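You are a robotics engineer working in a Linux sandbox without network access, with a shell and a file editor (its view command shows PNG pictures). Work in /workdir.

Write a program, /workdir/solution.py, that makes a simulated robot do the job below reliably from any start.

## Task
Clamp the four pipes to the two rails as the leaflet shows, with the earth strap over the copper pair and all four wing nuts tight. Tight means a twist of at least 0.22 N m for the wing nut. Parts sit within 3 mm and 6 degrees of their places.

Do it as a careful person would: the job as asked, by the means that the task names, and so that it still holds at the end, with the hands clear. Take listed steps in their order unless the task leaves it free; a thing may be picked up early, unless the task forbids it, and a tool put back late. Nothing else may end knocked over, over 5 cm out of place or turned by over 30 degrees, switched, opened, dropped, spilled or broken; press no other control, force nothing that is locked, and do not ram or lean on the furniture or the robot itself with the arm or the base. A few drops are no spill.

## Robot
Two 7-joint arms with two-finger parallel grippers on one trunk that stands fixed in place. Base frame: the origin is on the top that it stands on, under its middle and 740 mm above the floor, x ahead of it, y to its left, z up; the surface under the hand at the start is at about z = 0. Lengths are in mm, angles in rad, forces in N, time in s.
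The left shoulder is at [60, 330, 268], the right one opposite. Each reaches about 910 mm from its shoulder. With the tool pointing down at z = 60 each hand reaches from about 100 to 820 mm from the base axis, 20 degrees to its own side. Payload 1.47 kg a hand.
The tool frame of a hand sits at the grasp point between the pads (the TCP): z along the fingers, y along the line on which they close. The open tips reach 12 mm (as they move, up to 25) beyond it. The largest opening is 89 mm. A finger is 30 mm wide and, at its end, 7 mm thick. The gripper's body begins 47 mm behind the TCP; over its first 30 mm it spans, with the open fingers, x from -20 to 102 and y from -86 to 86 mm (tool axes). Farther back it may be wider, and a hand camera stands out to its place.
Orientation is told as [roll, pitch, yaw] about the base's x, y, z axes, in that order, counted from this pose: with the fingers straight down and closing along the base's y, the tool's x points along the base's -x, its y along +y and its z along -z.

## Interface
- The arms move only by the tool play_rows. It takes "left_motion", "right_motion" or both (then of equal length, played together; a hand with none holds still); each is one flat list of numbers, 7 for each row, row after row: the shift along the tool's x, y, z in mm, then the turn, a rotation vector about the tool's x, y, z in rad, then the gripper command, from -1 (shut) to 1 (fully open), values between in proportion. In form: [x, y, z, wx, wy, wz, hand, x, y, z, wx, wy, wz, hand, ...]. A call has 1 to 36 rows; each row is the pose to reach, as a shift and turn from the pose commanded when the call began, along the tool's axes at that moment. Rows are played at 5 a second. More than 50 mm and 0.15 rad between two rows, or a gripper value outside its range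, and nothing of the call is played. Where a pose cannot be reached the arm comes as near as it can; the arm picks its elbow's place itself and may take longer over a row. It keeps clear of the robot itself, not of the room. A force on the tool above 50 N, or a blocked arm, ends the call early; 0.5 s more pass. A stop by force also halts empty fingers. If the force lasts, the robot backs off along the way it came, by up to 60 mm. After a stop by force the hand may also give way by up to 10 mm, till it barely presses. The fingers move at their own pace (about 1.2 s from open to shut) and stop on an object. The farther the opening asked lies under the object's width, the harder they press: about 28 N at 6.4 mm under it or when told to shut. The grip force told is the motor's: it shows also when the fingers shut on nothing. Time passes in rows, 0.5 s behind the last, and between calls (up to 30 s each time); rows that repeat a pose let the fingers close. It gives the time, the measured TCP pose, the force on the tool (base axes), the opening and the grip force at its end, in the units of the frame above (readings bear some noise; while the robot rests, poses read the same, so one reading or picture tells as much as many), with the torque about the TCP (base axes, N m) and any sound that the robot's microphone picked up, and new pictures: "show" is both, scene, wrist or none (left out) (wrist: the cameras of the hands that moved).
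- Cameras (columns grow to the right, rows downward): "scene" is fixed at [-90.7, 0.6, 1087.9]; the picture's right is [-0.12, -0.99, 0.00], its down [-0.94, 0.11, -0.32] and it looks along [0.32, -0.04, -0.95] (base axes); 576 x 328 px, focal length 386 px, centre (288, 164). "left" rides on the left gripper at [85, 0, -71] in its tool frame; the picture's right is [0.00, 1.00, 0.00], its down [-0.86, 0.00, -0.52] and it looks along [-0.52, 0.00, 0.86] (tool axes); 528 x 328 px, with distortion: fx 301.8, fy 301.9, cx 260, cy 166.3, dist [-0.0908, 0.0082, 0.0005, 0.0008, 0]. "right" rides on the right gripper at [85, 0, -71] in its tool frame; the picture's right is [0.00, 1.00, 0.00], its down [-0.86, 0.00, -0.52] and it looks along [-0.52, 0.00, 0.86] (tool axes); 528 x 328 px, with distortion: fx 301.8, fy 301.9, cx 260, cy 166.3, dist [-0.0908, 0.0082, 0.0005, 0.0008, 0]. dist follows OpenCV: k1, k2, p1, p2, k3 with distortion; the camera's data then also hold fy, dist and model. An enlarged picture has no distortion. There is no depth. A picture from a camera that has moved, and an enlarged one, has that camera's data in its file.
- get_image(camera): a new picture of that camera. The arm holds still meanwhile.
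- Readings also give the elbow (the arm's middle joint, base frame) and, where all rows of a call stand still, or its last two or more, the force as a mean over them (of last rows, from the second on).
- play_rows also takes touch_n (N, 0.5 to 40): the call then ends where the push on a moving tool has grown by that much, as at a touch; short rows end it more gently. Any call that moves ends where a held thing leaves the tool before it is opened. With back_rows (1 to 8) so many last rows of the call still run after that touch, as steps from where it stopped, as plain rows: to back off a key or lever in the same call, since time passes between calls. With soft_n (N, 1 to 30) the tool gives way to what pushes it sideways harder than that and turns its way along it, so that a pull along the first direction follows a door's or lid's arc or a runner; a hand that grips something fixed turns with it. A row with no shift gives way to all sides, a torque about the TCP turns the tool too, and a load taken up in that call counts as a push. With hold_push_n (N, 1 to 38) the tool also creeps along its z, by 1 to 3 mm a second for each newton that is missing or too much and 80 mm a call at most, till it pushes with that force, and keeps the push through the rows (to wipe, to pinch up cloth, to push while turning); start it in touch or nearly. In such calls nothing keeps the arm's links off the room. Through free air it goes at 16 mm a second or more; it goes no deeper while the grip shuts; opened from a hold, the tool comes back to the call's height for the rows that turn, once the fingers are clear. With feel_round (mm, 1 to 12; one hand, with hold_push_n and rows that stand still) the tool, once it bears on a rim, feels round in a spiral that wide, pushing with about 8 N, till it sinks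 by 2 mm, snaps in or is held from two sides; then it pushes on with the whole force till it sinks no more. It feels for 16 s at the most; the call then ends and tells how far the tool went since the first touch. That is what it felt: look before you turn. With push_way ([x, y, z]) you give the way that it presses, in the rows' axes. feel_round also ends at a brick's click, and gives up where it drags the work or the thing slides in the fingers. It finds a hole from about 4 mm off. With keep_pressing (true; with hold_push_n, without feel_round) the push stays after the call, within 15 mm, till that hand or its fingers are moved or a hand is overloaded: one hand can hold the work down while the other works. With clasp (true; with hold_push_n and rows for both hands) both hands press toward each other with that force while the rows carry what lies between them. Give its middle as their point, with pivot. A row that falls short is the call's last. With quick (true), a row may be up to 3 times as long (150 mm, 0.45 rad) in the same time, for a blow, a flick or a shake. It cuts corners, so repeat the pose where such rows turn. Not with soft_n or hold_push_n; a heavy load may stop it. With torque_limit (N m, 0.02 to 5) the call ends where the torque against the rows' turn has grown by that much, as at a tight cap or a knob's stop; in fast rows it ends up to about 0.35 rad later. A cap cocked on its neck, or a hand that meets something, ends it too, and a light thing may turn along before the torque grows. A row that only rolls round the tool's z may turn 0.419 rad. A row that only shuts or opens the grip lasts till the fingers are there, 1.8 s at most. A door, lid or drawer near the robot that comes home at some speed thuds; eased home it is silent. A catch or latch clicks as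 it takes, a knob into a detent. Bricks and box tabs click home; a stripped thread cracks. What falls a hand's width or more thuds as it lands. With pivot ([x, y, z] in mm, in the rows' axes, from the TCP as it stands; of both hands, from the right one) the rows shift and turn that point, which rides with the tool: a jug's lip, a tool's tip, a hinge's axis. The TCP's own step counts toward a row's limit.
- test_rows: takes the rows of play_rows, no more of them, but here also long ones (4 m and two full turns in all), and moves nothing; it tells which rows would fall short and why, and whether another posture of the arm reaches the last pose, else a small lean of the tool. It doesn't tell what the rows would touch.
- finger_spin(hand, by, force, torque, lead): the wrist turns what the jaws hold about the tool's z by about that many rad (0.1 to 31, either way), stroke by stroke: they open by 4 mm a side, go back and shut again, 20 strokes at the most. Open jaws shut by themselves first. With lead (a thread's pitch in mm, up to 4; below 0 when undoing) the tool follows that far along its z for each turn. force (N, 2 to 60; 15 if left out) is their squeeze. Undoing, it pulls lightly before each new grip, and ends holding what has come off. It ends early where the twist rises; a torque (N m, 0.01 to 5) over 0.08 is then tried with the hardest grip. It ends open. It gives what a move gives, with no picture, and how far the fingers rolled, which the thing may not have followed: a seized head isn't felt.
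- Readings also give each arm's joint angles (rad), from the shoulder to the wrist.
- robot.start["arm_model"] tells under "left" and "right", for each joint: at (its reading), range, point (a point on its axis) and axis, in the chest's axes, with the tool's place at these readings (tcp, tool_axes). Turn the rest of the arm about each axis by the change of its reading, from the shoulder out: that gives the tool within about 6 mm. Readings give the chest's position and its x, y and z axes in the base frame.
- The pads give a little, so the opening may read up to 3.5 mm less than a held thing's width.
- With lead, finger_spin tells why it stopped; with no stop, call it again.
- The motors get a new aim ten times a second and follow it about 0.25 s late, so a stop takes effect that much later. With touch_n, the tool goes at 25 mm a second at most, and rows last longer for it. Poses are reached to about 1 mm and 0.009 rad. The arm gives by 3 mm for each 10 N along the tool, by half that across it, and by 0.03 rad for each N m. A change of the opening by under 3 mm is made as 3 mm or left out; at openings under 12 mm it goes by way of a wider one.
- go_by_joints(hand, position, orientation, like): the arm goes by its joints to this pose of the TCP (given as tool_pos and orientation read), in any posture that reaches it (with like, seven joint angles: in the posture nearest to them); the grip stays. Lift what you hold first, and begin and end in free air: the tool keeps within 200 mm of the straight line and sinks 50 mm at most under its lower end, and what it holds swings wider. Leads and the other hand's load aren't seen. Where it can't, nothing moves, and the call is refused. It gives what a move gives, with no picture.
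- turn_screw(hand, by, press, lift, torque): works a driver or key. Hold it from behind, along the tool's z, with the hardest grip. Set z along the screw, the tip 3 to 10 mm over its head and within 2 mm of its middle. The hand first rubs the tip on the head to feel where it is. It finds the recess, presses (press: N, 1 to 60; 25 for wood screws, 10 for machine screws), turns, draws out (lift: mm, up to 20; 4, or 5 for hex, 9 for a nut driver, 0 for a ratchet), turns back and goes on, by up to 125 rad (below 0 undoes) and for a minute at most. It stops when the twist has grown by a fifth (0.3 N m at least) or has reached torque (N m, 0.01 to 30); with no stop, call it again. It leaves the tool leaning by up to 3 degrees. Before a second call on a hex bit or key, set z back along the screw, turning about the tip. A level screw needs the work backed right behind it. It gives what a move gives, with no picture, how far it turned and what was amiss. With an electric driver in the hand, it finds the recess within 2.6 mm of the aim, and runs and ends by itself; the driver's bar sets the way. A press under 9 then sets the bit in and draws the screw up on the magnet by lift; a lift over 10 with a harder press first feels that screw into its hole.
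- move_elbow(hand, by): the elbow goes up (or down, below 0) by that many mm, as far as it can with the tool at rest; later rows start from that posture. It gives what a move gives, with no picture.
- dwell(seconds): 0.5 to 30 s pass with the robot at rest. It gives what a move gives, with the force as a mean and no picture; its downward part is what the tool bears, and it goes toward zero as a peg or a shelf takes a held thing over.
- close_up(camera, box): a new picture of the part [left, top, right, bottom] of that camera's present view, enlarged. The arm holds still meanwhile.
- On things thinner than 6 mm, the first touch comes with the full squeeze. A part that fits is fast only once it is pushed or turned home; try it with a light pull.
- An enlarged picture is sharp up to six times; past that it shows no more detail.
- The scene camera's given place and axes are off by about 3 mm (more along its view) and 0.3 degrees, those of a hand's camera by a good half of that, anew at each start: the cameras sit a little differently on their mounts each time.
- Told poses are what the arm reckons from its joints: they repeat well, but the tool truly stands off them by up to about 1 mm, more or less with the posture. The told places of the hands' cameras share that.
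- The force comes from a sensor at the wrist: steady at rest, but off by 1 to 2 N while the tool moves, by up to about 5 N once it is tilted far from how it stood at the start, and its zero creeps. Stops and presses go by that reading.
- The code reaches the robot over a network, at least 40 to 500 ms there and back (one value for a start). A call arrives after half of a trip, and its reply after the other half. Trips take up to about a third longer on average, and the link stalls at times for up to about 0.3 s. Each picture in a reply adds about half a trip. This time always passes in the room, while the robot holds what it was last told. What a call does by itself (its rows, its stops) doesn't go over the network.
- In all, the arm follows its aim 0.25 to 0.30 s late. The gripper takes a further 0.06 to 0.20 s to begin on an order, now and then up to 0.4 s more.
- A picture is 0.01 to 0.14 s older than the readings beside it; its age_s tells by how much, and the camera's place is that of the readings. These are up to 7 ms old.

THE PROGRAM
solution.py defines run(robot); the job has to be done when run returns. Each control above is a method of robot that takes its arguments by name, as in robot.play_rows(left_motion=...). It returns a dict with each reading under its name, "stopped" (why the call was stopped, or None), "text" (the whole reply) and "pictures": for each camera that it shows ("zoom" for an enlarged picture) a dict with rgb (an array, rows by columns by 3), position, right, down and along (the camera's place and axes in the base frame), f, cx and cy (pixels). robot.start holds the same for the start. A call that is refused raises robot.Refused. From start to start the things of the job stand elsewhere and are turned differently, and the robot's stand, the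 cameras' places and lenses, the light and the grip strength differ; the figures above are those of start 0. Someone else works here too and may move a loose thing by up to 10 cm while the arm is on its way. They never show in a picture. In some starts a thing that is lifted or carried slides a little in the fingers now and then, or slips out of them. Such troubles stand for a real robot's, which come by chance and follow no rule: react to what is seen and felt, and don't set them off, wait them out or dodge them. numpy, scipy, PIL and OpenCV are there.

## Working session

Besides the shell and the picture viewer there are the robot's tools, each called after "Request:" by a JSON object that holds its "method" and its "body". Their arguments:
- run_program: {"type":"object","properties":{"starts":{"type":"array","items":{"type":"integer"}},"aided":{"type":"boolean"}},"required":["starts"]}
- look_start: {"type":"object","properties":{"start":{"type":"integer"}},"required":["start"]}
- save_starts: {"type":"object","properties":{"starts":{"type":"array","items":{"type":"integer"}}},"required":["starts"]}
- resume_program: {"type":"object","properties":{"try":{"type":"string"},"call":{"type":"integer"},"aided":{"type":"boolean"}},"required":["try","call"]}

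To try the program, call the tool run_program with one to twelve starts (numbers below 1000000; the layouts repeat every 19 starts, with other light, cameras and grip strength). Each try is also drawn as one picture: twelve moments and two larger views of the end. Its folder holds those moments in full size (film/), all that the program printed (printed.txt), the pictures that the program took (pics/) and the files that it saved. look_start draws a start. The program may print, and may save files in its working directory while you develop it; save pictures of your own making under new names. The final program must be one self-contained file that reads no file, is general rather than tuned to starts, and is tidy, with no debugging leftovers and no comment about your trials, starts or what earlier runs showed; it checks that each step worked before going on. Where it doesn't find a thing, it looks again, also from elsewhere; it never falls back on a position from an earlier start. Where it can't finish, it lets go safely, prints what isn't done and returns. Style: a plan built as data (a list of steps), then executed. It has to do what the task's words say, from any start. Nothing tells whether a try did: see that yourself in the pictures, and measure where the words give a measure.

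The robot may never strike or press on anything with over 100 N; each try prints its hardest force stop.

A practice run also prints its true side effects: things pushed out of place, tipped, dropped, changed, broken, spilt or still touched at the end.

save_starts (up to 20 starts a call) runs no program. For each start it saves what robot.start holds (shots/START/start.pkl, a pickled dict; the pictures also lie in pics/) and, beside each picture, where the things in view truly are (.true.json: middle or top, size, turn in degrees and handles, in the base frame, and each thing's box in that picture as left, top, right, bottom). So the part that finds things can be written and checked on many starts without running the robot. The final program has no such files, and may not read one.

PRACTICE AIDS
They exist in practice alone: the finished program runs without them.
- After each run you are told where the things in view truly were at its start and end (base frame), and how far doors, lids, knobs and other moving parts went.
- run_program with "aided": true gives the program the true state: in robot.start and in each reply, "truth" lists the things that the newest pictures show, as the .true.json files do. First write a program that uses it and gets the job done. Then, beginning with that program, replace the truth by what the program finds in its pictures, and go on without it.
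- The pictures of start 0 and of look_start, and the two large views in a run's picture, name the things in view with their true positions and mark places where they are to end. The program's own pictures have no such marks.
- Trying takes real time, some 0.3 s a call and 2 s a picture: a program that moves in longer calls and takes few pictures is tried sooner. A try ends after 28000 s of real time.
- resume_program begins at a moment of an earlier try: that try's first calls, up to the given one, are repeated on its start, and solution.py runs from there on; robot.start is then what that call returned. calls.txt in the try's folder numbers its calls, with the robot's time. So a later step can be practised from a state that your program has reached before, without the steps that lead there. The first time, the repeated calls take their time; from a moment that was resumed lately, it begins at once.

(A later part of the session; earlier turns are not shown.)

```bash
cd /workdir && ls src dev tmp | head -120 && wc -l src/*.py
```

```text
dev:
base0.py
d1.py
d2.py
e1.py
e10.py
e11.py
e12.py
e13.py
e14.py
e15.py
e16.py
e2.py
e3.py
e4.py
e5.py
e6.py
e7.py
e8.py
e9.py
log.py
probe.py
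surv.py

src:
a_core.py
b_kin.py
c_arm.py
d_shapes.py
e_vision.py
f_find.py
g_room.py
h_grasp.py
i_job.py
j_plan.py

tmp:
a.png
a.py
all.pkl
b0.png
b1.png
cal.pkl
ds.py
ed1.py
fx.pkl
g.png
g2.png
geo.py
grid.py
last.sh
lay
lg.sh
lst.py
m1.png
m2.png
maps.py
mk.sh
mont.py
o1
o1.txt
o2
o2.txt
offsurvey.py
rep.py
res.sh
self.pkl
sim.py
st.py
sub.py
sv.pkl
t1.py
t2.py
t3.py
t4.py
t5.py
t6.py
t_cal.py
t_cal2.py
t_cal3.py
t_clut.py
t_col.py
t_det.py
t_det2.py
t_det3.py
t_esc.py
t_fix.py
t_gr.py
t_hand.py
t_link.py
t_nut.py
t_push.py
t_self.py
t_self2.py
t_self3.py
t_self4.py
t_v.py
t_why.py
top.py
v.py
    96 src/a_core.py
    78 src/b_kin.py
   183 src/c_arm.py
   225 src/d_shapes.py
   151 src/e_vision.py
   249 src/f_find.py
   245 src/g_room.py
   268 src/h_grasp.py
   610 src/i_job.py
   101 src/j_plan.py
  2206 total
```

```bash
cd /workdir && cat src/j_plan.py && cat src/i_job.py
```

```text
# ---------------------------------------------------------------------------------------------
# The plan
# ---------------------------------------------------------------------------------------------

ATTEMPTS = 20


@dataclass
class Step:
    """A part to mount, with its seat and the tips of its studs in the plate's axes."""
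    name: str
    kind: Kind
    work: callable
    seat: np.ndarray
    studs: tuple = ()
    yaws: tuple = (0, 180)
    lean: float = 22
    sweep: int = 0
    fetch: bool = True

    @property
    def entry(self):
        """How far over its seat the part meets the studs."""
        return self.studs[0][2] - self.seat[2, 3]

    def accepts(self, load):
        """Whether a part that is held this way can be mounted."""
        upright = lean(self.seat @ inverse(load.place)) < self.lean
        return load.kind is self.kind and upright and (load.kind is not NUT or load.grip is WING_FLATS)


def make_plan():
    """The steps in the leaflet's order."""
    saddles, pipes, tops, straps, nuts = [], [], [], [], []
    for saddle, top, (y, tip), offset, pair in ((SMALL_SADDLE, SMALL_TOP, SMALL_STUD, 21, (HOT_PIPE, COLD_PIPE)),
                                                (LARGE_SADDLE, LARGE_TOP, LARGE_STUD, 26, (WASTE_PIPE, WASTE_PIPE))):
        axis = RAIL_TOP - KEY_DEPTH + saddle.shape.high[2] + 1.5
        face = axis + 0.7 + top.shape.high[2]
        studs = [(x, y, tip) for x in RAILS]
        for pipe, side, where in zip(pair, (1, -1), ('left', 'right')):
            pipes.append(Step(f'{pipe.name} in the {where} grooves', pipe, lay_in, shift(0, y + side * offset, axis)))
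        if saddle is SMALL_SADDLE:
            straps.append(Step('earth strap over the copper pair', STRAP, slip_on, shift(0, y, face), studs))
            face += STRAP_THICKNESS
        for x, stud, rail in zip(RAILS, studs, ('near', 'far')):
            across = shift(x, y) @ turn('z', 90)
            saddles.append(Step(f'{saddle.name} on the {rail} rail', saddle, slip_on,
                                raised(across, RAIL_TOP - KEY_DEPTH), [stud]))
            tops.append(Step(f'{top.name} on the {rail} rail', top, slip_on, raised(across, axis + 0.7), [stud]))
            nuts.append(Step(f'wing nut on the {rail} {top.name}', NUT, start_nut, shift(x, y, face), [stud],
                             yaws=range(0, 360, 15), lean=4, sweep=120))
            nuts.append(replace(nuts[-1], name=f'{nuts[-1].name} tight', work=tighten, sweep=SECTOR, fetch=False))
    room = Step('room beside the plate', None, make_room, shift(), fetch=False)
    return [*saddles, room, *pipes, *tops, *straps, *nuts]


def carry_out(place, step):
    """Do one step; after trouble look again and try anew."""
    place.refused, place.detours, missing, mountings = [], Counter(), None, 0
    for _ in range(ATTEMPTS):
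        try:
            if missing:
                lost, missing = missing, None
                place.losses.append((lost.kind, lost.near))
                place.search(lost.kind, lost.near)
            arm = next((arm for arm in place.arms if arm.load), None)
            if arm:
                place.lift_clear(arm)
            elif not step.fetch:
                return step.work(place, step)
            else:
                grasp = place.take(step, place.choose(step))
                arm, mountings = grasp.arm, 3 * grasp.direct
            if mountings:
                mountings -= 1
                return step.work(place, arm, step)
            if arm.load:
                if not any(place.seat_poses(user, step, plain_hold(step.kind)) for user in place.arms):
                    place.refused.clear()
                place.set_down(arm, place.user_of(step))
                place.detours['relay'] += 1
        except Trouble as trouble:
            print(f'{step.name}: {trouble}')
            missing = trouble if isinstance(trouble, Missing) else None
    if step.kind:
        raise Trouble(f'gave up after {ATTEMPTS} attempts')


def run(robot):
    plan = make_plan()
    place = Workplace(robot, [step.kind for step in plan if step.fetch])
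    try:
        place.survey()
        while plan:
            carry_out(place, plan[0])
            print('done:', plan.pop(0).name)
    except Trouble as trouble:
        print(f'stopped: {trouble}')
        print('not done:', '; '.join(step.name for step in plan))
    for arm in place.arms:
        place.withdraw(arm)
# ---------------------------------------------------------------------------------------------
# Looking, fetching and putting down
# ---------------------------------------------------------------------------------------------

RELAY_COST, RELEASE, SECTOR, SPIN_OPENING = 4, 7, 210, 50
SLIDES = [*product((-4, 0, 4), (0, 4, 8), (-16, -8, 0, 8, 16)), *product(range(-24, 25, 4), (0,), (0,))]


class Workplace:
    """Both arms and what they know of the room."""

    def __init__(self, robot, kinds):
        self.arms = [Arm(robot, side) for side in ('left', 'right')]
        self.arms[1].other, self.arms[0].other = self.arms
        self.room = Room([arm.chain.shoulder for arm in self.arms])
        self.kinds, self.plates, self.mishaps, self.losses, self.phantoms = kinds, {}, [], [], []
        self.refused, self.detours = [], Counter()

    def wanted(self, kind):
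        return self.kinds.count(kind) - sum(part.kind is kind for part in self.room.mounted)

    def user_of(self, step):
        """The arm that is best placed for the step's seat."""
        def drawbacks(arm):
            unable = step.kind is not None and not self.seat_poses(arm, step, plain_hold(step.kind))
            return unable, abs(arm.radius(moved(self.plates[arm], step.seat[:3, 3])) - 450)
        return min(self.plates, key=drawbacks)

    def send(self, arm, goal, final=None):
        (posture,), (able,) = arm.chain.postures(goal, None if final is None else arm.chain.postures(final)[0])
        return able and travel(arm, self.room.space(), goal, posture)

    def park(self, arm):
        if distance(arm.aim, arm.parking) > 20:
            self.send(arm, arm.parking)

    def move(self, arm, goal, final=None):
        """Take an arm through free air to a pose from which it can go on to the final one; tells whether it did."""
        self.park(arm.other)
        return self.send(arm, goal, final)

    def view(self, arm, target, reach, bearing=None, pitch=25):
        """Bring the camera to where it sees the target, as near to that bearing and pitch as it can get."""
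        space, choices = self.room.space(), np.array(list(product(range(0, 360, 20), (30, 15, 0, -15))))
        tools = np.array([viewpoint(target, turned, reach, tipped, above=8) for turned, tipped in choices])
        joints, able = space.reach(arm, tools, round(arm.opening), 16, 30)
        able &= space.in_sight((tools @ CAMERA)[:, :3, 3], target)
        costs = np.abs(choices[:, 1] - pitch) / 15 + strain(arm, joints, arm.opening) + (
            0.5 * np.abs(joints - arm.joints).sum(1) if bearing is None
            else np.abs((choices[:, 0] - bearing + 180) % 360 - 180) / 15)
        return any(self.move(arm, tools[i]) for i in [i for i in np.argsort(costs) if able[i]][:6])

    def sweep(self, depth):
        """Pictures of the whole table, taken along a line at this depth."""
        pictures = []
        for arm in self.arms[::-1]:
            shoulder = arm.chain.shoulder[1]
            for y in shoulder + np.sign(shoulder) * np.arange(-230, 571, 200):
                outward = 90 * np.sign(y - shoulder)
                if any(self.move(arm, viewpoint((depth, y, 0), b, 450, 21, 10)) for b in (outward, -outward)):
                    pictures += [arm.photo(box) for box in ((0, 0, 330, 215), (198, 0, 528, 215))]
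        return pictures

    def survey(self):
        """Find the plate, the rack, the leaflet and the loose parts."""
        for arm in self.arms:
            if arm.aim[2, 3] < 350:
                arm.go(raised(arm.aim, 350 - arm.aim[2, 3]))
        pictures = []
        for depth in (320, 400, 260):
            pictures += self.sweep(depth)
            table = TopView(pictures)
            (plate, _), (rack, _), (leaflet, _) = found = [
                find_fixture(pictures, shape, table.match(pattern, yaws)) for shape, pattern, yaws in (
                    (PLATE, PLATE_PATTERN, range(-90, 90, 5)), (RACK, RACK_PATTERN, range(-90, 90, 5)),
                    (LEAFLET_FRONT, LEAFLET_PATTERN, range(-45, 45, 3)))]
            if all(borne > least for (_, borne), least in zip(found, (0.55, 0.25, 0.35))):
                break
        else:
            raise Trouble("the plate, the rack and the leaflet didn't all show")
        self.room.fixtures += [(RACK, rack), (LEAFLET, leaflet), (PLATE, plate)]
        for picture in pictures:
            self.take_in(picture, set(self.kinds))
        self.room.clutter = TopView(pictures, self.room.things()).clutter(TALLEST)
        for arm in self.arms[::-1]:
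            self.calibrate(arm)

    def calibrate(self, arm):
        """Measure the plate, and how the arm's camera sits, from four sides."""
        plate, pictures = self.room.fixtures[-1][1], []
        middle = moved(plate, (0, 0, 30))
        if arm.radius(middle) > 760:
            return
        outward = np.degrees(np.arctan2(*(middle - arm.chain.shoulder)[1::-1]))
        for bearing, pitch, reach in ((-120, 10, 330), (-40, 25, 300), (40, 0, 330), (130, 15, 300)):
            if self.view(arm, middle, reach, outward + bearing, pitch):
                pictures.append(arm.photo((40, 0, 488, 278)))
        if len(pictures) < 3:
            return
        mount, plate, borne = calibrate(pictures, PLATE, plate)
        if borne > 0.6:
            plate = max((plate, plate @ turn('z', 180)),
                        key=lambda place: support([match_edges(picture, STUDS, place, 1) for picture in pictures]))
            arm.mount, self.plates[arm], self.room.fixtures[-1] = mount, plate, (PLATE, plate)

    def take_in(self, picture, kinds, every_rest=False):
        """Bring the list of loose parts up to date with a picture."""
        room = self.room
        settled = picture.shown(room.fixtures + [(part.kind.shape, part.place) for part in room.mounted])
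        for seen in sorted(spot_parts(picture, kinds, settled, every_rest), key=lambda part: -part.quality):
            rivals = [part for part in room.loose if np.linalg.norm(part.middle - seen.middle) < 18]
            if self.is_likely(seen) and seen.quality > max([DOUBTFUL] + [part.quality for part in rivals]):
                room.loose = [part for part in room.loose if part not in rivals] + [seen]

    def is_likely(self, seen):
        """Whether a sighting is neither of the robot, nor of the leaflet, nor of what was mistaken before."""
        on_robot = any(np.linalg.norm(seen.middle[:2] - foot[:2, 3]) < 62 for _, foot in self.room.fixtures[:3])
        x, y, _ = moved(inverse(self.room.fixtures[-2][1]), seen.middle)
        mistaken = seen.quality < 0.85 and any(
            part.kind is seen.kind and np.linalg.norm(part.middle - seen.middle) < 12 for part in self.phantoms)
        return not (on_robot or mistaken or (x > 0 and abs(y) < 215))

    def scan(self, kind, spot, bearing):
        """Look at a spot of the table; tells whether a part of this kind has turned up there."""
        def sure():
            return sum(part.kind is kind and part.quality > SURE for part in self.room.loose)
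        spot = np.array([*spot[:2], min(40, self.room.space().ground(spot))])
        for arm in sorted(self.arms, key=lambda arm: abs(arm.radius(spot) - 350)):
            if self.view(arm, spot, 330, bearing):
                picture, before = arm.photo((40, 0, 488, 278)), sure()
                self.room.loose = [part for part in self.room.loose if not vanished(picture, part)]
                before = min(before, sure())
                self.take_in(picture, {other for other in self.kinds if self.wanted(other)})
                if sure() <= before:
                    self.take_in(picture, {kind}, every_rest=True)
                return sure() > before
        return False

    def search(self, kind, near):
        """Look for a part of this kind: around where it may be, where one was lost before, and all over the table."""
        if any(self.scan(kind, near, bearing) for bearing in (None, 0, 120, 240)):
            return
        if sum(part.kind is kind and part.quality > SURE for part in self.room.loose) >= self.wanted(kind):
            return
        lost_at = [spot for other, spot in self.losses[::-1] if other is kind and spot is not near]
        spots = lattice((90, 550), span(600, self.room.fixtures[-1][1][1, 3]), (0, 0), 240)
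        spots = sorted(spots, key=lambda spot: min(np.linalg.norm((spot - other)[:2]) for other in (near, *lost_at)))
        views = [*product(lost_at[:2], (60, 180, 300)), *product(spots, [None])]
        if not any(self.scan(kind, *view) for view in views):
            self.phantoms.clear()

    def inspect(self, arm, part):
        """Measure a loose part from close by."""
        kind, shape = part.kind, part.kind.shape
        picture = arm.photo_of(moved(part.place, shape.corners), 18)
        others = picture.shown(self.room.things(without=part))

        def refit(place, slack):
            place, borne = fit([picture], shape, place, slack, 4, others=others)
            return Sighting(kind, place, borne * likeness(picture, shape, place, others))
        seen = refit(part.place, (4, 4, 0.3, 0.5, 0.5, 4))
        if seen.quality < 0.8 or kind is NUT:
            spot = moved(part.place, shape.middle if kind.anchor is None else kind.anchor)
            floor = max(0, moved(part.place, shape.corners)[:, 2].min())
            rival = sight(picture, kind, (*spot[:2], floor * (floor > 2)), 14, range(len(kind.rests)), others)
            seen = max(seen, refit(rival.place, (2, 2, 0.5, 3, 3, 2)), key=lambda option: option.quality)
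        if seen.quality < SURE - 0.1 * (part.quality > SURE):
            self.room.loose.remove(part)
            self.phantoms.append(part)
            raise Missing(f"the {kind.name} isn't where it was seen", kind, part.middle)
        part.place, part.quality = seen.place, max(seen.quality, SURE + 0.01)

    def is_refused(self, arm, tool):
        return any(by is arm and distance(tool, other) < 12 and angle_between(tool, other) < 7
                   for by, other in self.refused)

    def seat_poses(self, arm, step, load, headroom=0.5):
        """Tool poses at which the arm can mount what it holds, with their costs, the best first."""
        if arm not in self.plates:
            return []
        space, seat, grip = self.room.space(), self.plates[arm] @ step.seat, load.grip
        tools = np.array([seat @ turn('z', yaw) @ inverse(load.place) for yaw in step.yaws])
        joints, able = space.reach(arm, tools, grip.width + RELEASE, 0, headroom)
        able &= (lean(tools) < step.lean) & space.reach(arm, raised(tools, 75), grip.width, 6, 3, joints)[1]
< truncated lines 286-396 >
...e = tool @ shift(z=-grip.bite - 30)
        on_floor = overlaps(tool[None], part, grip)[0] < 7 and part.kind is NUT
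        arm.go(raised(tool, -4 * on_floor), 5, touch_n=2 if on_floor else 4)
        if arm.tool[2, 3] > tool[2, 3] + 3:
            arm.go(above)
            raise Trouble(f'the fingers met something on the way to the {part.kind.name}')
        if on_floor:
            arm.go(raised(arm.aim, 1.2))
        arm.set_grip(0)
        if not -3.6 < arm.opening - grip.width < 2.5 or arm.opening < 2:
            width = arm.opening
            arm.set_grip(grip.opening)
            arm.go(above)
            raise Trouble(f'the fingers shut on {width:.0f} mm instead of {grip.width:.0f} mm')
        self.room.loose.remove(part)
        arm.load = Load(part.kind, shift(*-between(tool, arm.tool)[:3] * (1, 0, 1)) @ grasp.held, grip)
        arm.go(above, 15)
        self.lift_clear(arm)
        self.measure_load(arm)

    def lift_clear(self, arm):
        """Raise the hand until it and its load are free of the things below."""
        tools = np.array([raised(arm.aim, height) for height in range(0, 100, 10)])
        first = np.argmax(self.room.space().fits_hand(tools, round(arm.opening), 6, 10, arm.load))
        if first:
            arm.go(tools[first], 15)

    @staticmethod
    def measure_load(arm):
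        """See how the load lies in the fingers, in which it may have slid or turned."""
        load, shape = arm.load, arm.load.kind.shape
        if load.kind in PIPES:
            return 1
        picture = arm.photo_of(moved(arm.tool @ load.place, shape.corners), 8)

        def refit(slide):
            place, borne = fit([picture], shape, picture.tool @ slide @ load.place, (2, 0.3, 1, 0.3, 2, 0.3), 2.5,
                               picture.tool[:3, :3])
            return inverse(picture.tool) @ place, borne
        held, borne = refit(np.eye(4))
        if borne < 0.75:
            pads = shift(z=tip_length(load.grip.width) - 5)
            rival, better = max((refit(shift(x, 0, z) @ pads @ turn('y', tilt) @ inverse(pads))
                                 for x, z, tilt in SLIDES), key=lambda result: result[1])
            if better > borne + 0.1:
                held, borne = rival, better
        if borne > 0.45:
            load.place = held
        return borne

    @staticmethod
    def let_go(arm, spare):
        """Open the fingers and draw the hand off; gives the part as it was left."""
        load, arm.load = arm.load, None
        part = Sighting(load.kind, arm.tool @ load.place, 0.9)
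        arm.set_grip(min(FULL_OPENING, arm.opening + spare))
        if abs(arm.aim[2, 1]) > 0.4:
            arm.go(arm.aim @ shift(z=-30), 10)
        arm.go(raised(arm.aim, 50), 25)
        return part

    def set_down(self, arm, user):
        """Put the load on a free spot of the table, for the user arm to take it from there."""
        load = arm.load
        ways = [tool for _, tool in ways_down(load, arm.aim @ load.place)]
        ways.append(set_down_pose(load, downward((0, 0, 0), 0) @ pose(axes=load.place[:3, :3]))[0])
        for tool in (tool for way in ways for tool in set_down_poses(arm, self.room.space(), way, user)[:4]):
            if not (self.move(arm, raised(tool, 45), tool) and arm.can(arm.line(tool))):
                continue
            arm.go(raised(tool, 35))
            arm.go(raised(tool, -8), 3, touch_n=3)
            if arm.tool[2, 3] < tool[2, 3] - 2.5:
                arm.go(raised(tool, -1))
            if arm.tool[2, 3] < tool[2, 3] + 8:
                part = self.let_go(arm, 16)
                part.place = settled(part.kind, part.place)
                self.room.loose.append(part)
                return
            arm.go(raised(tool, 60))
        raise Trouble(f'there is no room to put the {arm.load.kind.name} down')

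    def withdraw(self, arm):
        """Put down what the hand still holds, and take it clear of the work."""
        with suppress(Trouble):
            if arm.load:
                self.lift_clear(arm)
                self.set_down(arm, arm)
        with suppress(Trouble):
            if arm.load:
                arm.go(raised(arm.aim, -arm.aim[2, 3]), 5, touch_n=3)
                self.let_go(arm, 16)
            self.park(arm)


# ---------------------------------------------------------------------------------------------
# Mounting
# ---------------------------------------------------------------------------------------------

THREAD_PITCH, THREAD_START, TIGHT = 1.25, 5, 0.36


def rolled(tool, angle, step, sinking=0.0):
    """Poses that turn the tool clockwise in steps of so many degrees, and go down by so much for each turn."""
    angles = np.linspace(0, angle, int(np.ceil(abs(angle) / step)) + 1)[1:]
    return [tool @ shift(z=sinking * a / 360) @ turn('z', a) for a in angles]


def hemmed_in(place, part):
    """Whether a loose part lies so near the plate that the pipes, once they are on, leave no room for the fingers."""
    corners = moved(inverse(place.room.fixtures[-1][1]) @ part.place, part.kind.shape.corners)
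    gap = np.linalg.norm(np.maximum(0, np.abs(corners[:, :2]) - 100), axis=1).min()
    lying_nut = part.kind is NUT and part.place[2, 2] < 0.5
    return part.kind not in PIPES and part.quality > SURE and gap < (55 if lying_nut else 25)


def make_room(place, step):
    """Move the parts that the pipes would hem in to free spots."""
    for _ in range(12):
        options = [(place.best_grasp(step, part), part) for part in place.room.loose if hemmed_in(place, part)]
        options = [(grasp.cost, part) for grasp, part in options if grasp]
        if not options:
            return
        arm = place.take(step, min(options, key=lambda option: option[0])[1]).arm
        if arm.load:
            place.set_down(arm, place.user_of(step))


def come_over(place, arm, step, tool, height, back=0):
    """Bring the hand over and behind a pose from which it can do the step; tells whether it got there."""
    if arm.could(tool) and place.move(arm, raised(tool, height) @ shift(-back), tool):
        if arm.can(arm.line(tool) + rolled(tool, step.sweep, 20)):
            return True
    place.refused.append((arm, tool))
    return False


def hover(place, arm, step, height, back=0):
    """Bring the load over and behind its seat; gives the seat, turned as the load is."""
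    for _, tool in place.seat_poses(arm, step, arm.load, headroom=-2.5)[:8]:
        if come_over(place, arm, step, tool, height, back):
            return tool @ arm.load.place
    place.refused += [(arm, place.plates[arm] @ step.seat @ turn('z', yaw) @ inverse(arm.load.place)) for yaw in step.yaws]
    raise Trouble(f"the {arm.side} hand doesn't get to the seat")


def sight_studs(place, arm, step, seat):
    """The seat, moved to where the camera sees the studs from both sides of the load."""
    tips, tool = moved(place.plates[arm], step.studs), seat @ inverse(arm.load.place)
    above = raised(tool, step.entry + 25)
    shifts = []
    for tip, side in zip(tips[[0, -1]], (1, -1)):
        eye = (above @ CAMERA)[:3, 3]
        ray = tool[:3, :3] @ (-0.17, 0.22 * side, 1)
        view = shift(*(tip - ray * (tip[2] - eye[2]) / ray[2] - eye)) @ above
        if place.room.space().fits_hand(view, arm.load.grip.width, 6, 6, arm.load) and arm.can(arm.line(view)):
            arm.go(view)
            found, shown = find_stud_end(arm.photo_of(tip[None], 12), tip)
            if shown > 0.45:
                shifts.append(found - tip)
    return shift(*np.mean(shifts, 0)) @ seat if shifts else seat


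def over_seat(arm, seat):
    return arm.carried[2, 3] - seat[2, 3]


def lower(arm, seat, height, to=-3, step=4):
    """Come over the seat at this height, and go on down until the load touches something."""
    tool = seat @ inverse(arm.load.place)
    arm.play(arm.line(raised(tool, height + 14)) + [raised(tool, height + h) for h in (7, 2, 0, 0)])
    arm.go(raised(tool, to), step, touch_n=4)


def check_hold(place, arm, seat):
    """Make sure that the load still lies in the fingers as it did."""
    place.measure_load(arm)
    error = between(seat, arm.carried)
    if np.linalg.norm(error[:2]) > 2.5 or np.degrees(np.linalg.norm(error[3:])) > 3:
        raise Trouble(f'the {arm.load.kind.name} has shifted in the fingers')


def slip_on(place, arm, step):
    """Slip a saddle, a top or the strap over its studs."""
    seat = sight_studs(place, arm, step, hover(place, arm, step, step.entry + 40))
    place.measure_load(arm)
    lower(arm, seat, step.entry + 4)
    if over_seat(arm, seat) > 1.5:
        arm.go(raised(arm.aim, -over_seat(arm, seat) - 3), 3, touch_n=6)
    for push in (6, 12):
        if over_seat(arm, seat) > 1.5:
            check_hold(place, arm, seat)
        if over_seat(arm, seat) > 1.5:
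            arm.press([arm.aim] * 3, push, feel_round=4)
    if over_seat(arm, seat) > 2.5:
        raise Trouble(f'the {step.kind.name} stays {over_seat(arm, seat):.0f} mm over its seat')
    confirm(place, arm, step, seat)


def lay_in(place, arm, step):
    """Lay a pipe in the grooves of its saddles."""
    seat = hover(place, arm, step, 75)
    lower(arm, seat, 38, to=-4)
    for push in (6, 9):
        if over_seat(arm, seat) > 1.5:
            arm.go(raised(arm.aim, -over_seat(arm, seat) - 3), 4, touch_n=push)
    if over_seat(arm, seat) > 15:
        raise Trouble(f'the {step.kind.name} stays {over_seat(arm, seat):.0f} mm over its seat')
    confirm(place, arm, step, seat)


def confirm(place, arm, step, seat):
    """Let go, and see whether the part sits."""
    shape, part = step.kind.shape, place.let_go(arm, RELEASE)
    place.room.loose.append(part)
    look = look_pose(arm.aim, shape, seat)
    if arm.can(arm.line(look)):
        arm.go(look)
    picture = arm.photo_of(moved(seat, shape.corners), 8)
    others = picture.shown(place.room.things(without=part))
    starts, slack = [seat, part.place], (2, 2, 1, 0.5, 0.5, 2)
    if step.kind in PIPES:
        starts, slack = [seat @ shift(x) for x in (0, -5, 5, -10, 10)], (3, 0.3, 0.05, 0.01, 0.01, 0.3)
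    part.place, borne = max((fit([picture], shape, start, slack, 3, seat[:3, :3], others) for start in starts),
                            key=lambda result: result[1])
    error = between(seat, part.place)
    if borne < 0.45 or np.linalg.norm(error[:3]) > 2.7 or np.degrees(np.linalg.norm(error[4:])) > 4.5:
        raise Trouble(f"the {step.kind.name} doesn't sit right")
    place.room.loose.remove(part)
    place.room.mounted.append(part)


def start_nut(place, arm, step):
    """Set a wing nut on its stud, and turn it until the thread holds it against a pull."""
    seat = sight_studs(place, arm, step, hover(place, arm, step, step.entry + 30, back=60))
    place.measure_load(arm)
    lower(arm, seat, step.entry + 4, to=step.entry - THREAD_START - 3, step=1.5)
    if over_seat(arm, seat) > step.entry - THREAD_START + 1.5:
        check_hold(place, arm, seat)
        arm.press([arm.aim] * 3, 5, feel_round=3)
    axis = shift(*arm.carried[:2, 3])
    arm.press([axis @ turn('z', -angle) @ inverse(axis) @ arm.aim for angle in range(8, step.sweep + 1, 8)], 4)
    height = over_seat(arm, seat)
    if height > step.entry - 2 or not (arm.go(raised(arm.aim, 6), 0.7, touch_n=6) or over_seat(arm, seat) < height + 3):
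        raise Trouble("the wing nut doesn't catch the thread")
    place.room.mounted.append(place.let_go(arm, 20))


def find_nut(place, arm, nut, seat):
    """Measure how far a nut on its stud is turned and how high it stands."""
    picture = arm.photo_of(moved(seat, NUT.shape.corners), 14)
    others = picture.shown(place.room.things(without=nut))
    starts = search(picture, NUT.shape, [raised(seat @ turn('z', yaw), height) for yaw in range(0, 180, 6)
                                         for height in np.arange(0, 9.1, 1.5)], 0, 3)
    found, borne = max((fit([picture], NUT.shape, start, (0.05, 1, 2, 0.1, 0.1, 5), 2.5, seat[:3, :3], others)
                        for start in starts), key=lambda result: result[1])
    if borne < 0.55:
        raise Trouble("the wing nut doesn't show on its stud")
    nut.place = found


def grip_wings(arm, path):
    """Follow the path with open fingers, and shut them on the wings."""
    if arm.play(path + path[-1:] * 2, [SPIN_OPENING] * (len(path) + 1) + [0]) or not 2 < arm.opening < 6.5:
        raise Trouble("the fingers don't get hold of the wings")


def turn_down(arm, first, height, idle):
    """Turn a nut that stands so far over its seat until it is tight, by strokes that begin near the pose first."""
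    def room():
        return SECTOR + 20 - (heading(first) - heading(arm.aim) + 20) % 360

    for _ in range(24):
        angle = room()
        path = rolled(arm.aim, angle, 20 if height > 2.5 else 8, THREAD_PITCH * (arm.aim[2, 3] > first[2, 3] + 0.6))
        if arm.play(path + path[-1:] * 2, torque_limit=0.15):
            for _ in range(int(room() / 2.5) + 1):
                arm.play(rolled(arm.aim, 2.5, 2.5) * 2)
                if arm.torque[2] - idle > TIGHT:
                    return
        height -= THREAD_PITCH * angle / 360
        centred = shift(*np.clip(arm.force[:2] / 13, -1, 1)) @ arm.aim
        grip_wings(arm, [centred, *rolled(centred, -180, 23)])
    raise Trouble("the wing nut doesn't get tight")


def tighten(place, step):
    """Turn a wing nut down its stud until it is tight."""
    seat = place.room.fixtures[-1][1] @ step.seat
    nut = min((part for part in place.room.mounted if part.kind is NUT), key=lambda part: distance(part.place, seat))
    grasp = Load(NUT, inverse(downward((0, 0, step.entry + 2.5 + tip_length(4)), 0)), WING_FLATS)
    place.room.mounted.remove(nut)
    options = [(cost + 2 * (distance(arm.aim, tool) > 150), arm, tool)
               for arm in place.arms for cost, tool in place.seat_poses(arm, step, grasp)]
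    place.room.mounted.append(nut)
    for _, arm, first in sorted(options, key=lambda option: option[0]):
        if come_over(place, arm, step, first, 35):
            break
    else:
        raise Trouble('no hand gets at the wing nut')
    place.refused.append((arm, first))
    seat = first @ grasp.place
    arm.set_grip(SPIN_OPENING + 10)
    find_nut(place, arm, nut, seat)
    height, idle = nut.place[2, 3] - seat[2, 3], arm.torque[2]
    tool = shift(*(nut.place - seat)[:2, 3], max(0, height - 2)) @ first
    try:
        if arm.go(tool, 5, touch_n=4):
            raise Trouble('the fingers met something on the way to the wings')
        grip_wings(arm, [tool, *rolled(tool, (heading(seat) - heading(nut.place) + 10) % 180 - 10, 23)])
        turn_down(arm, first, height, idle)
    finally:
        arm.set_grip(SPIN_OPENING + 10)
        arm.go(raised(arm.aim, 35), 25)
    find_nut(place, arm, nut, pose(seat[:3, 3], arm.aim[:3, :3]) @ LEVEL)
    if nut.place[2, 3] > seat[2, 3] + 3:
        raise Trouble('the wing nut binds before it is down')
```

```bash
cd /workdir && sed -n 180,300p src/i_job.py
```

```text
            return []
        space, seat, grip = self.room.space(), self.plates[arm] @ step.seat, load.grip
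        tools = np.array([seat @ turn('z', yaw) @ inverse(load.place) for yaw in step.yaws])
        joints, able = space.reach(arm, tools, grip.width + RELEASE, 0, headroom)
        able &= (lean(tools) < step.lean) & space.reach(arm, raised(tools, 75), grip.width, 6, 3, joints)[1]
        costs = strain(arm, joints, grip.opening) + lean(tools) / 15
        if step.kind is NUT:
            for angle in range(30, step.sweep + 1, 30):
                turned = joints + np.eye(7)[6] * arm.chain.clockwise * np.radians(angle)
                able &= np.abs(turned[:, 6]) < arm.chain.limits[6, 1] - 0.05
                able &= space.fits_hand(tools @ turn('z', angle), SPIN_OPENING, 2, 0.5)
                costs = np.maximum(costs, strain(arm, turned, SPIN_OPENING))
            outward = self.plates[arm][:3, 0] * np.sign(step.seat[0, 3])
            costs += 2 * step.fetch * (1 + tools[:, :3, 0] @ outward)
        return sorted(((costs[i], tools[i]) for i in np.flatnonzero(able) if not self.is_refused(arm, tools[i])),
                      key=lambda option: option[0])

    def best_grasp(self, step, part):
        """The cheapest way on with this part: straight to the step's seat, by way of a free spot, or a push."""
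        space = self.room.space(without=part)
        setback = 4 * sum(np.linalg.norm(spot - part.middle) < 25 for spot in self.mishaps)
        best = None
        for option in self.ranked(space, part, grasps(space, part)):
            if best and option.cost + setback >= best.cost:
                break
            load = Load(part.kind, option.held, option.grip)
            ways = [(RELAY_COST + 2 * self.detours['relay'] + cost, False)
                    for cost, _ in ways_down(load, option.tool @ option.held)[:1]]
            if step.accepts(load):
                ways += [(cost / 2, True) for cost, _ in self.seat_poses(option.arm, step, load)[:1]]
            for cost, direct in ways:
                if not best or option.cost + setback + cost < best.cost:
                    best = replace(option, cost=option.cost + setback + cost, direct=direct)
        limit = best.cost - 2 * self.detours['push'] if best else np.inf
        options = self.ranked(space, part, pushes(space, self.arms, part)) if push_cost(part) < limit else []
        return options[0] if options and options[0].cost < limit else best

    def ranked(self, space, part, options):
        """The options that an arm can take, the cheapest first."""
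        options = [option for arm in self.arms if arm.radius(part.middle) < 850
                   for option in within_reach(arm, space, part, options) if not self.is_refused(arm, option.tool)]
        for option in options:
            option.cost += 1.5 * (not self.is_looking(option, part))
        return sorted(options, key=lambda option: option.cost)

    @staticmethod
    def is_looking(grasp, part):
        look = look_pose(grasp.tool, part.kind.shape, part.place)
        return (distance(grasp.arm.aim, look) < 30 and angle_between(grasp.arm.aim, look) < 25
                and turned_over(grasp.arm.joints) == turned_over(grasp.posture))

    def choose(self, step):
        """The part of the step's kind that is easiest to take."""
        for searched in (False, True):
            parts = sorted((part for part in self.room.loose if part.kind is step.kind), key=lambda part: -part.quality)
            plans = [(self.best_grasp(step, part), part, rank >= self.wanted(step.kind))
                     for rank, part in enumerate(parts) if rank < self.wanted(step.kind) or part.quality > SURE]
            plans = [(grasp.cost + 30 * (part.quality < SURE) + 40 * spare * (1 - part.quality), part)
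                     for grasp, part, spare in plans if grasp]
            if plans:
                return min(plans, key=lambda plan: plan[0])[1]
            if not searched:
                self.refused.clear()
                self.search(step.kind, self.room.fixtures[-1][1][:3, 3])
        raise Trouble(f'no {step.kind.name} is to be had')

    def approach(self, step, part):
        """Bring a hand to where it sees the part and can go on to grasp it."""
        measured = False
        for _ in range(40):
            grasp = self.best_grasp(step, part)
            if grasp is None:
                break
            arm = grasp.arm
            self.park(arm.other)
            if abs(arm.grip - grasp.grip.opening) > 1:
                arm.set_grip(grasp.grip.opening)
            if measured and self.is_looking(grasp, part):
                if arm.can(grasp.path):
                    return grasp
            elif arm.could(grasp.tool) and self.move(arm, look_pose(grasp.tool, part.kind.shape, part.place), grasp.tool):
                self.inspect(arm, part)
                measured = True
                continue
            self.refused.append((arm, grasp.tool))
        raise Trouble(f'no hand gets at the {part.kind.name}')

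    def take(self, step, part):
        """Pick the part up, or push it to where that can be done; gives the grasp."""
        grasp = self.approach(step, part)
        try:
            if grasp.arm.go(grasp.before):
                raise Trouble(f"the hand doesn't get down to the {part.kind.name}")
            (self.push if grasp.held is None else self.pick)(part, grasp)
        except Trouble:
            self.refused.append((grasp.arm, grasp.tool))
            self.mishaps.append(part.middle)
            raise
        return grasp

    def push(self, part, grasp):
        arm, tool, way = grasp.arm, grasp.tool, unit(grasp.push)
        stop = arm.go(tool, 5, touch_n=3) or arm.go(shift(*grasp.push) @ tool, 5, touch_n=12)
        self.detours['push'] += 1
        slid = max(0, (arm.tool - tool)[:3, 3] @ way)
        behind = shift(*-min(slid, 4) * way) @ raised(arm.aim, 2)
        arm.play([behind, behind @ shift(z=-20), behind @ shift(z=-45)])
        arm.set_grip(SPIN_OPENING)
        self.room.loose.remove(part)
        self.search(part.kind, part.middle + 0.7 * slid * way)
        if stop and slid < 30:
            raise Trouble(f"the {part.kind.name} can't be pushed that way")

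    def pick(self, part, grasp):
        arm, grip, tool = grasp.arm, grasp.grip, grasp.tool
        above = tool @ shift(z=-grip.bite - 30)
        on_floor = overlaps(tool[None], part, grip)[0] < 7 and part.kind is NUT
        arm.go(raised(tool, -4 * on_floor), 5, touch_n=2 if on_floor else 4)
        if arm.tool[2, 3] > tool[2, 3] + 3:
            arm.go(above)
            raise Trouble(f'the fingers met something on the way to the {part.kind.name}')
```

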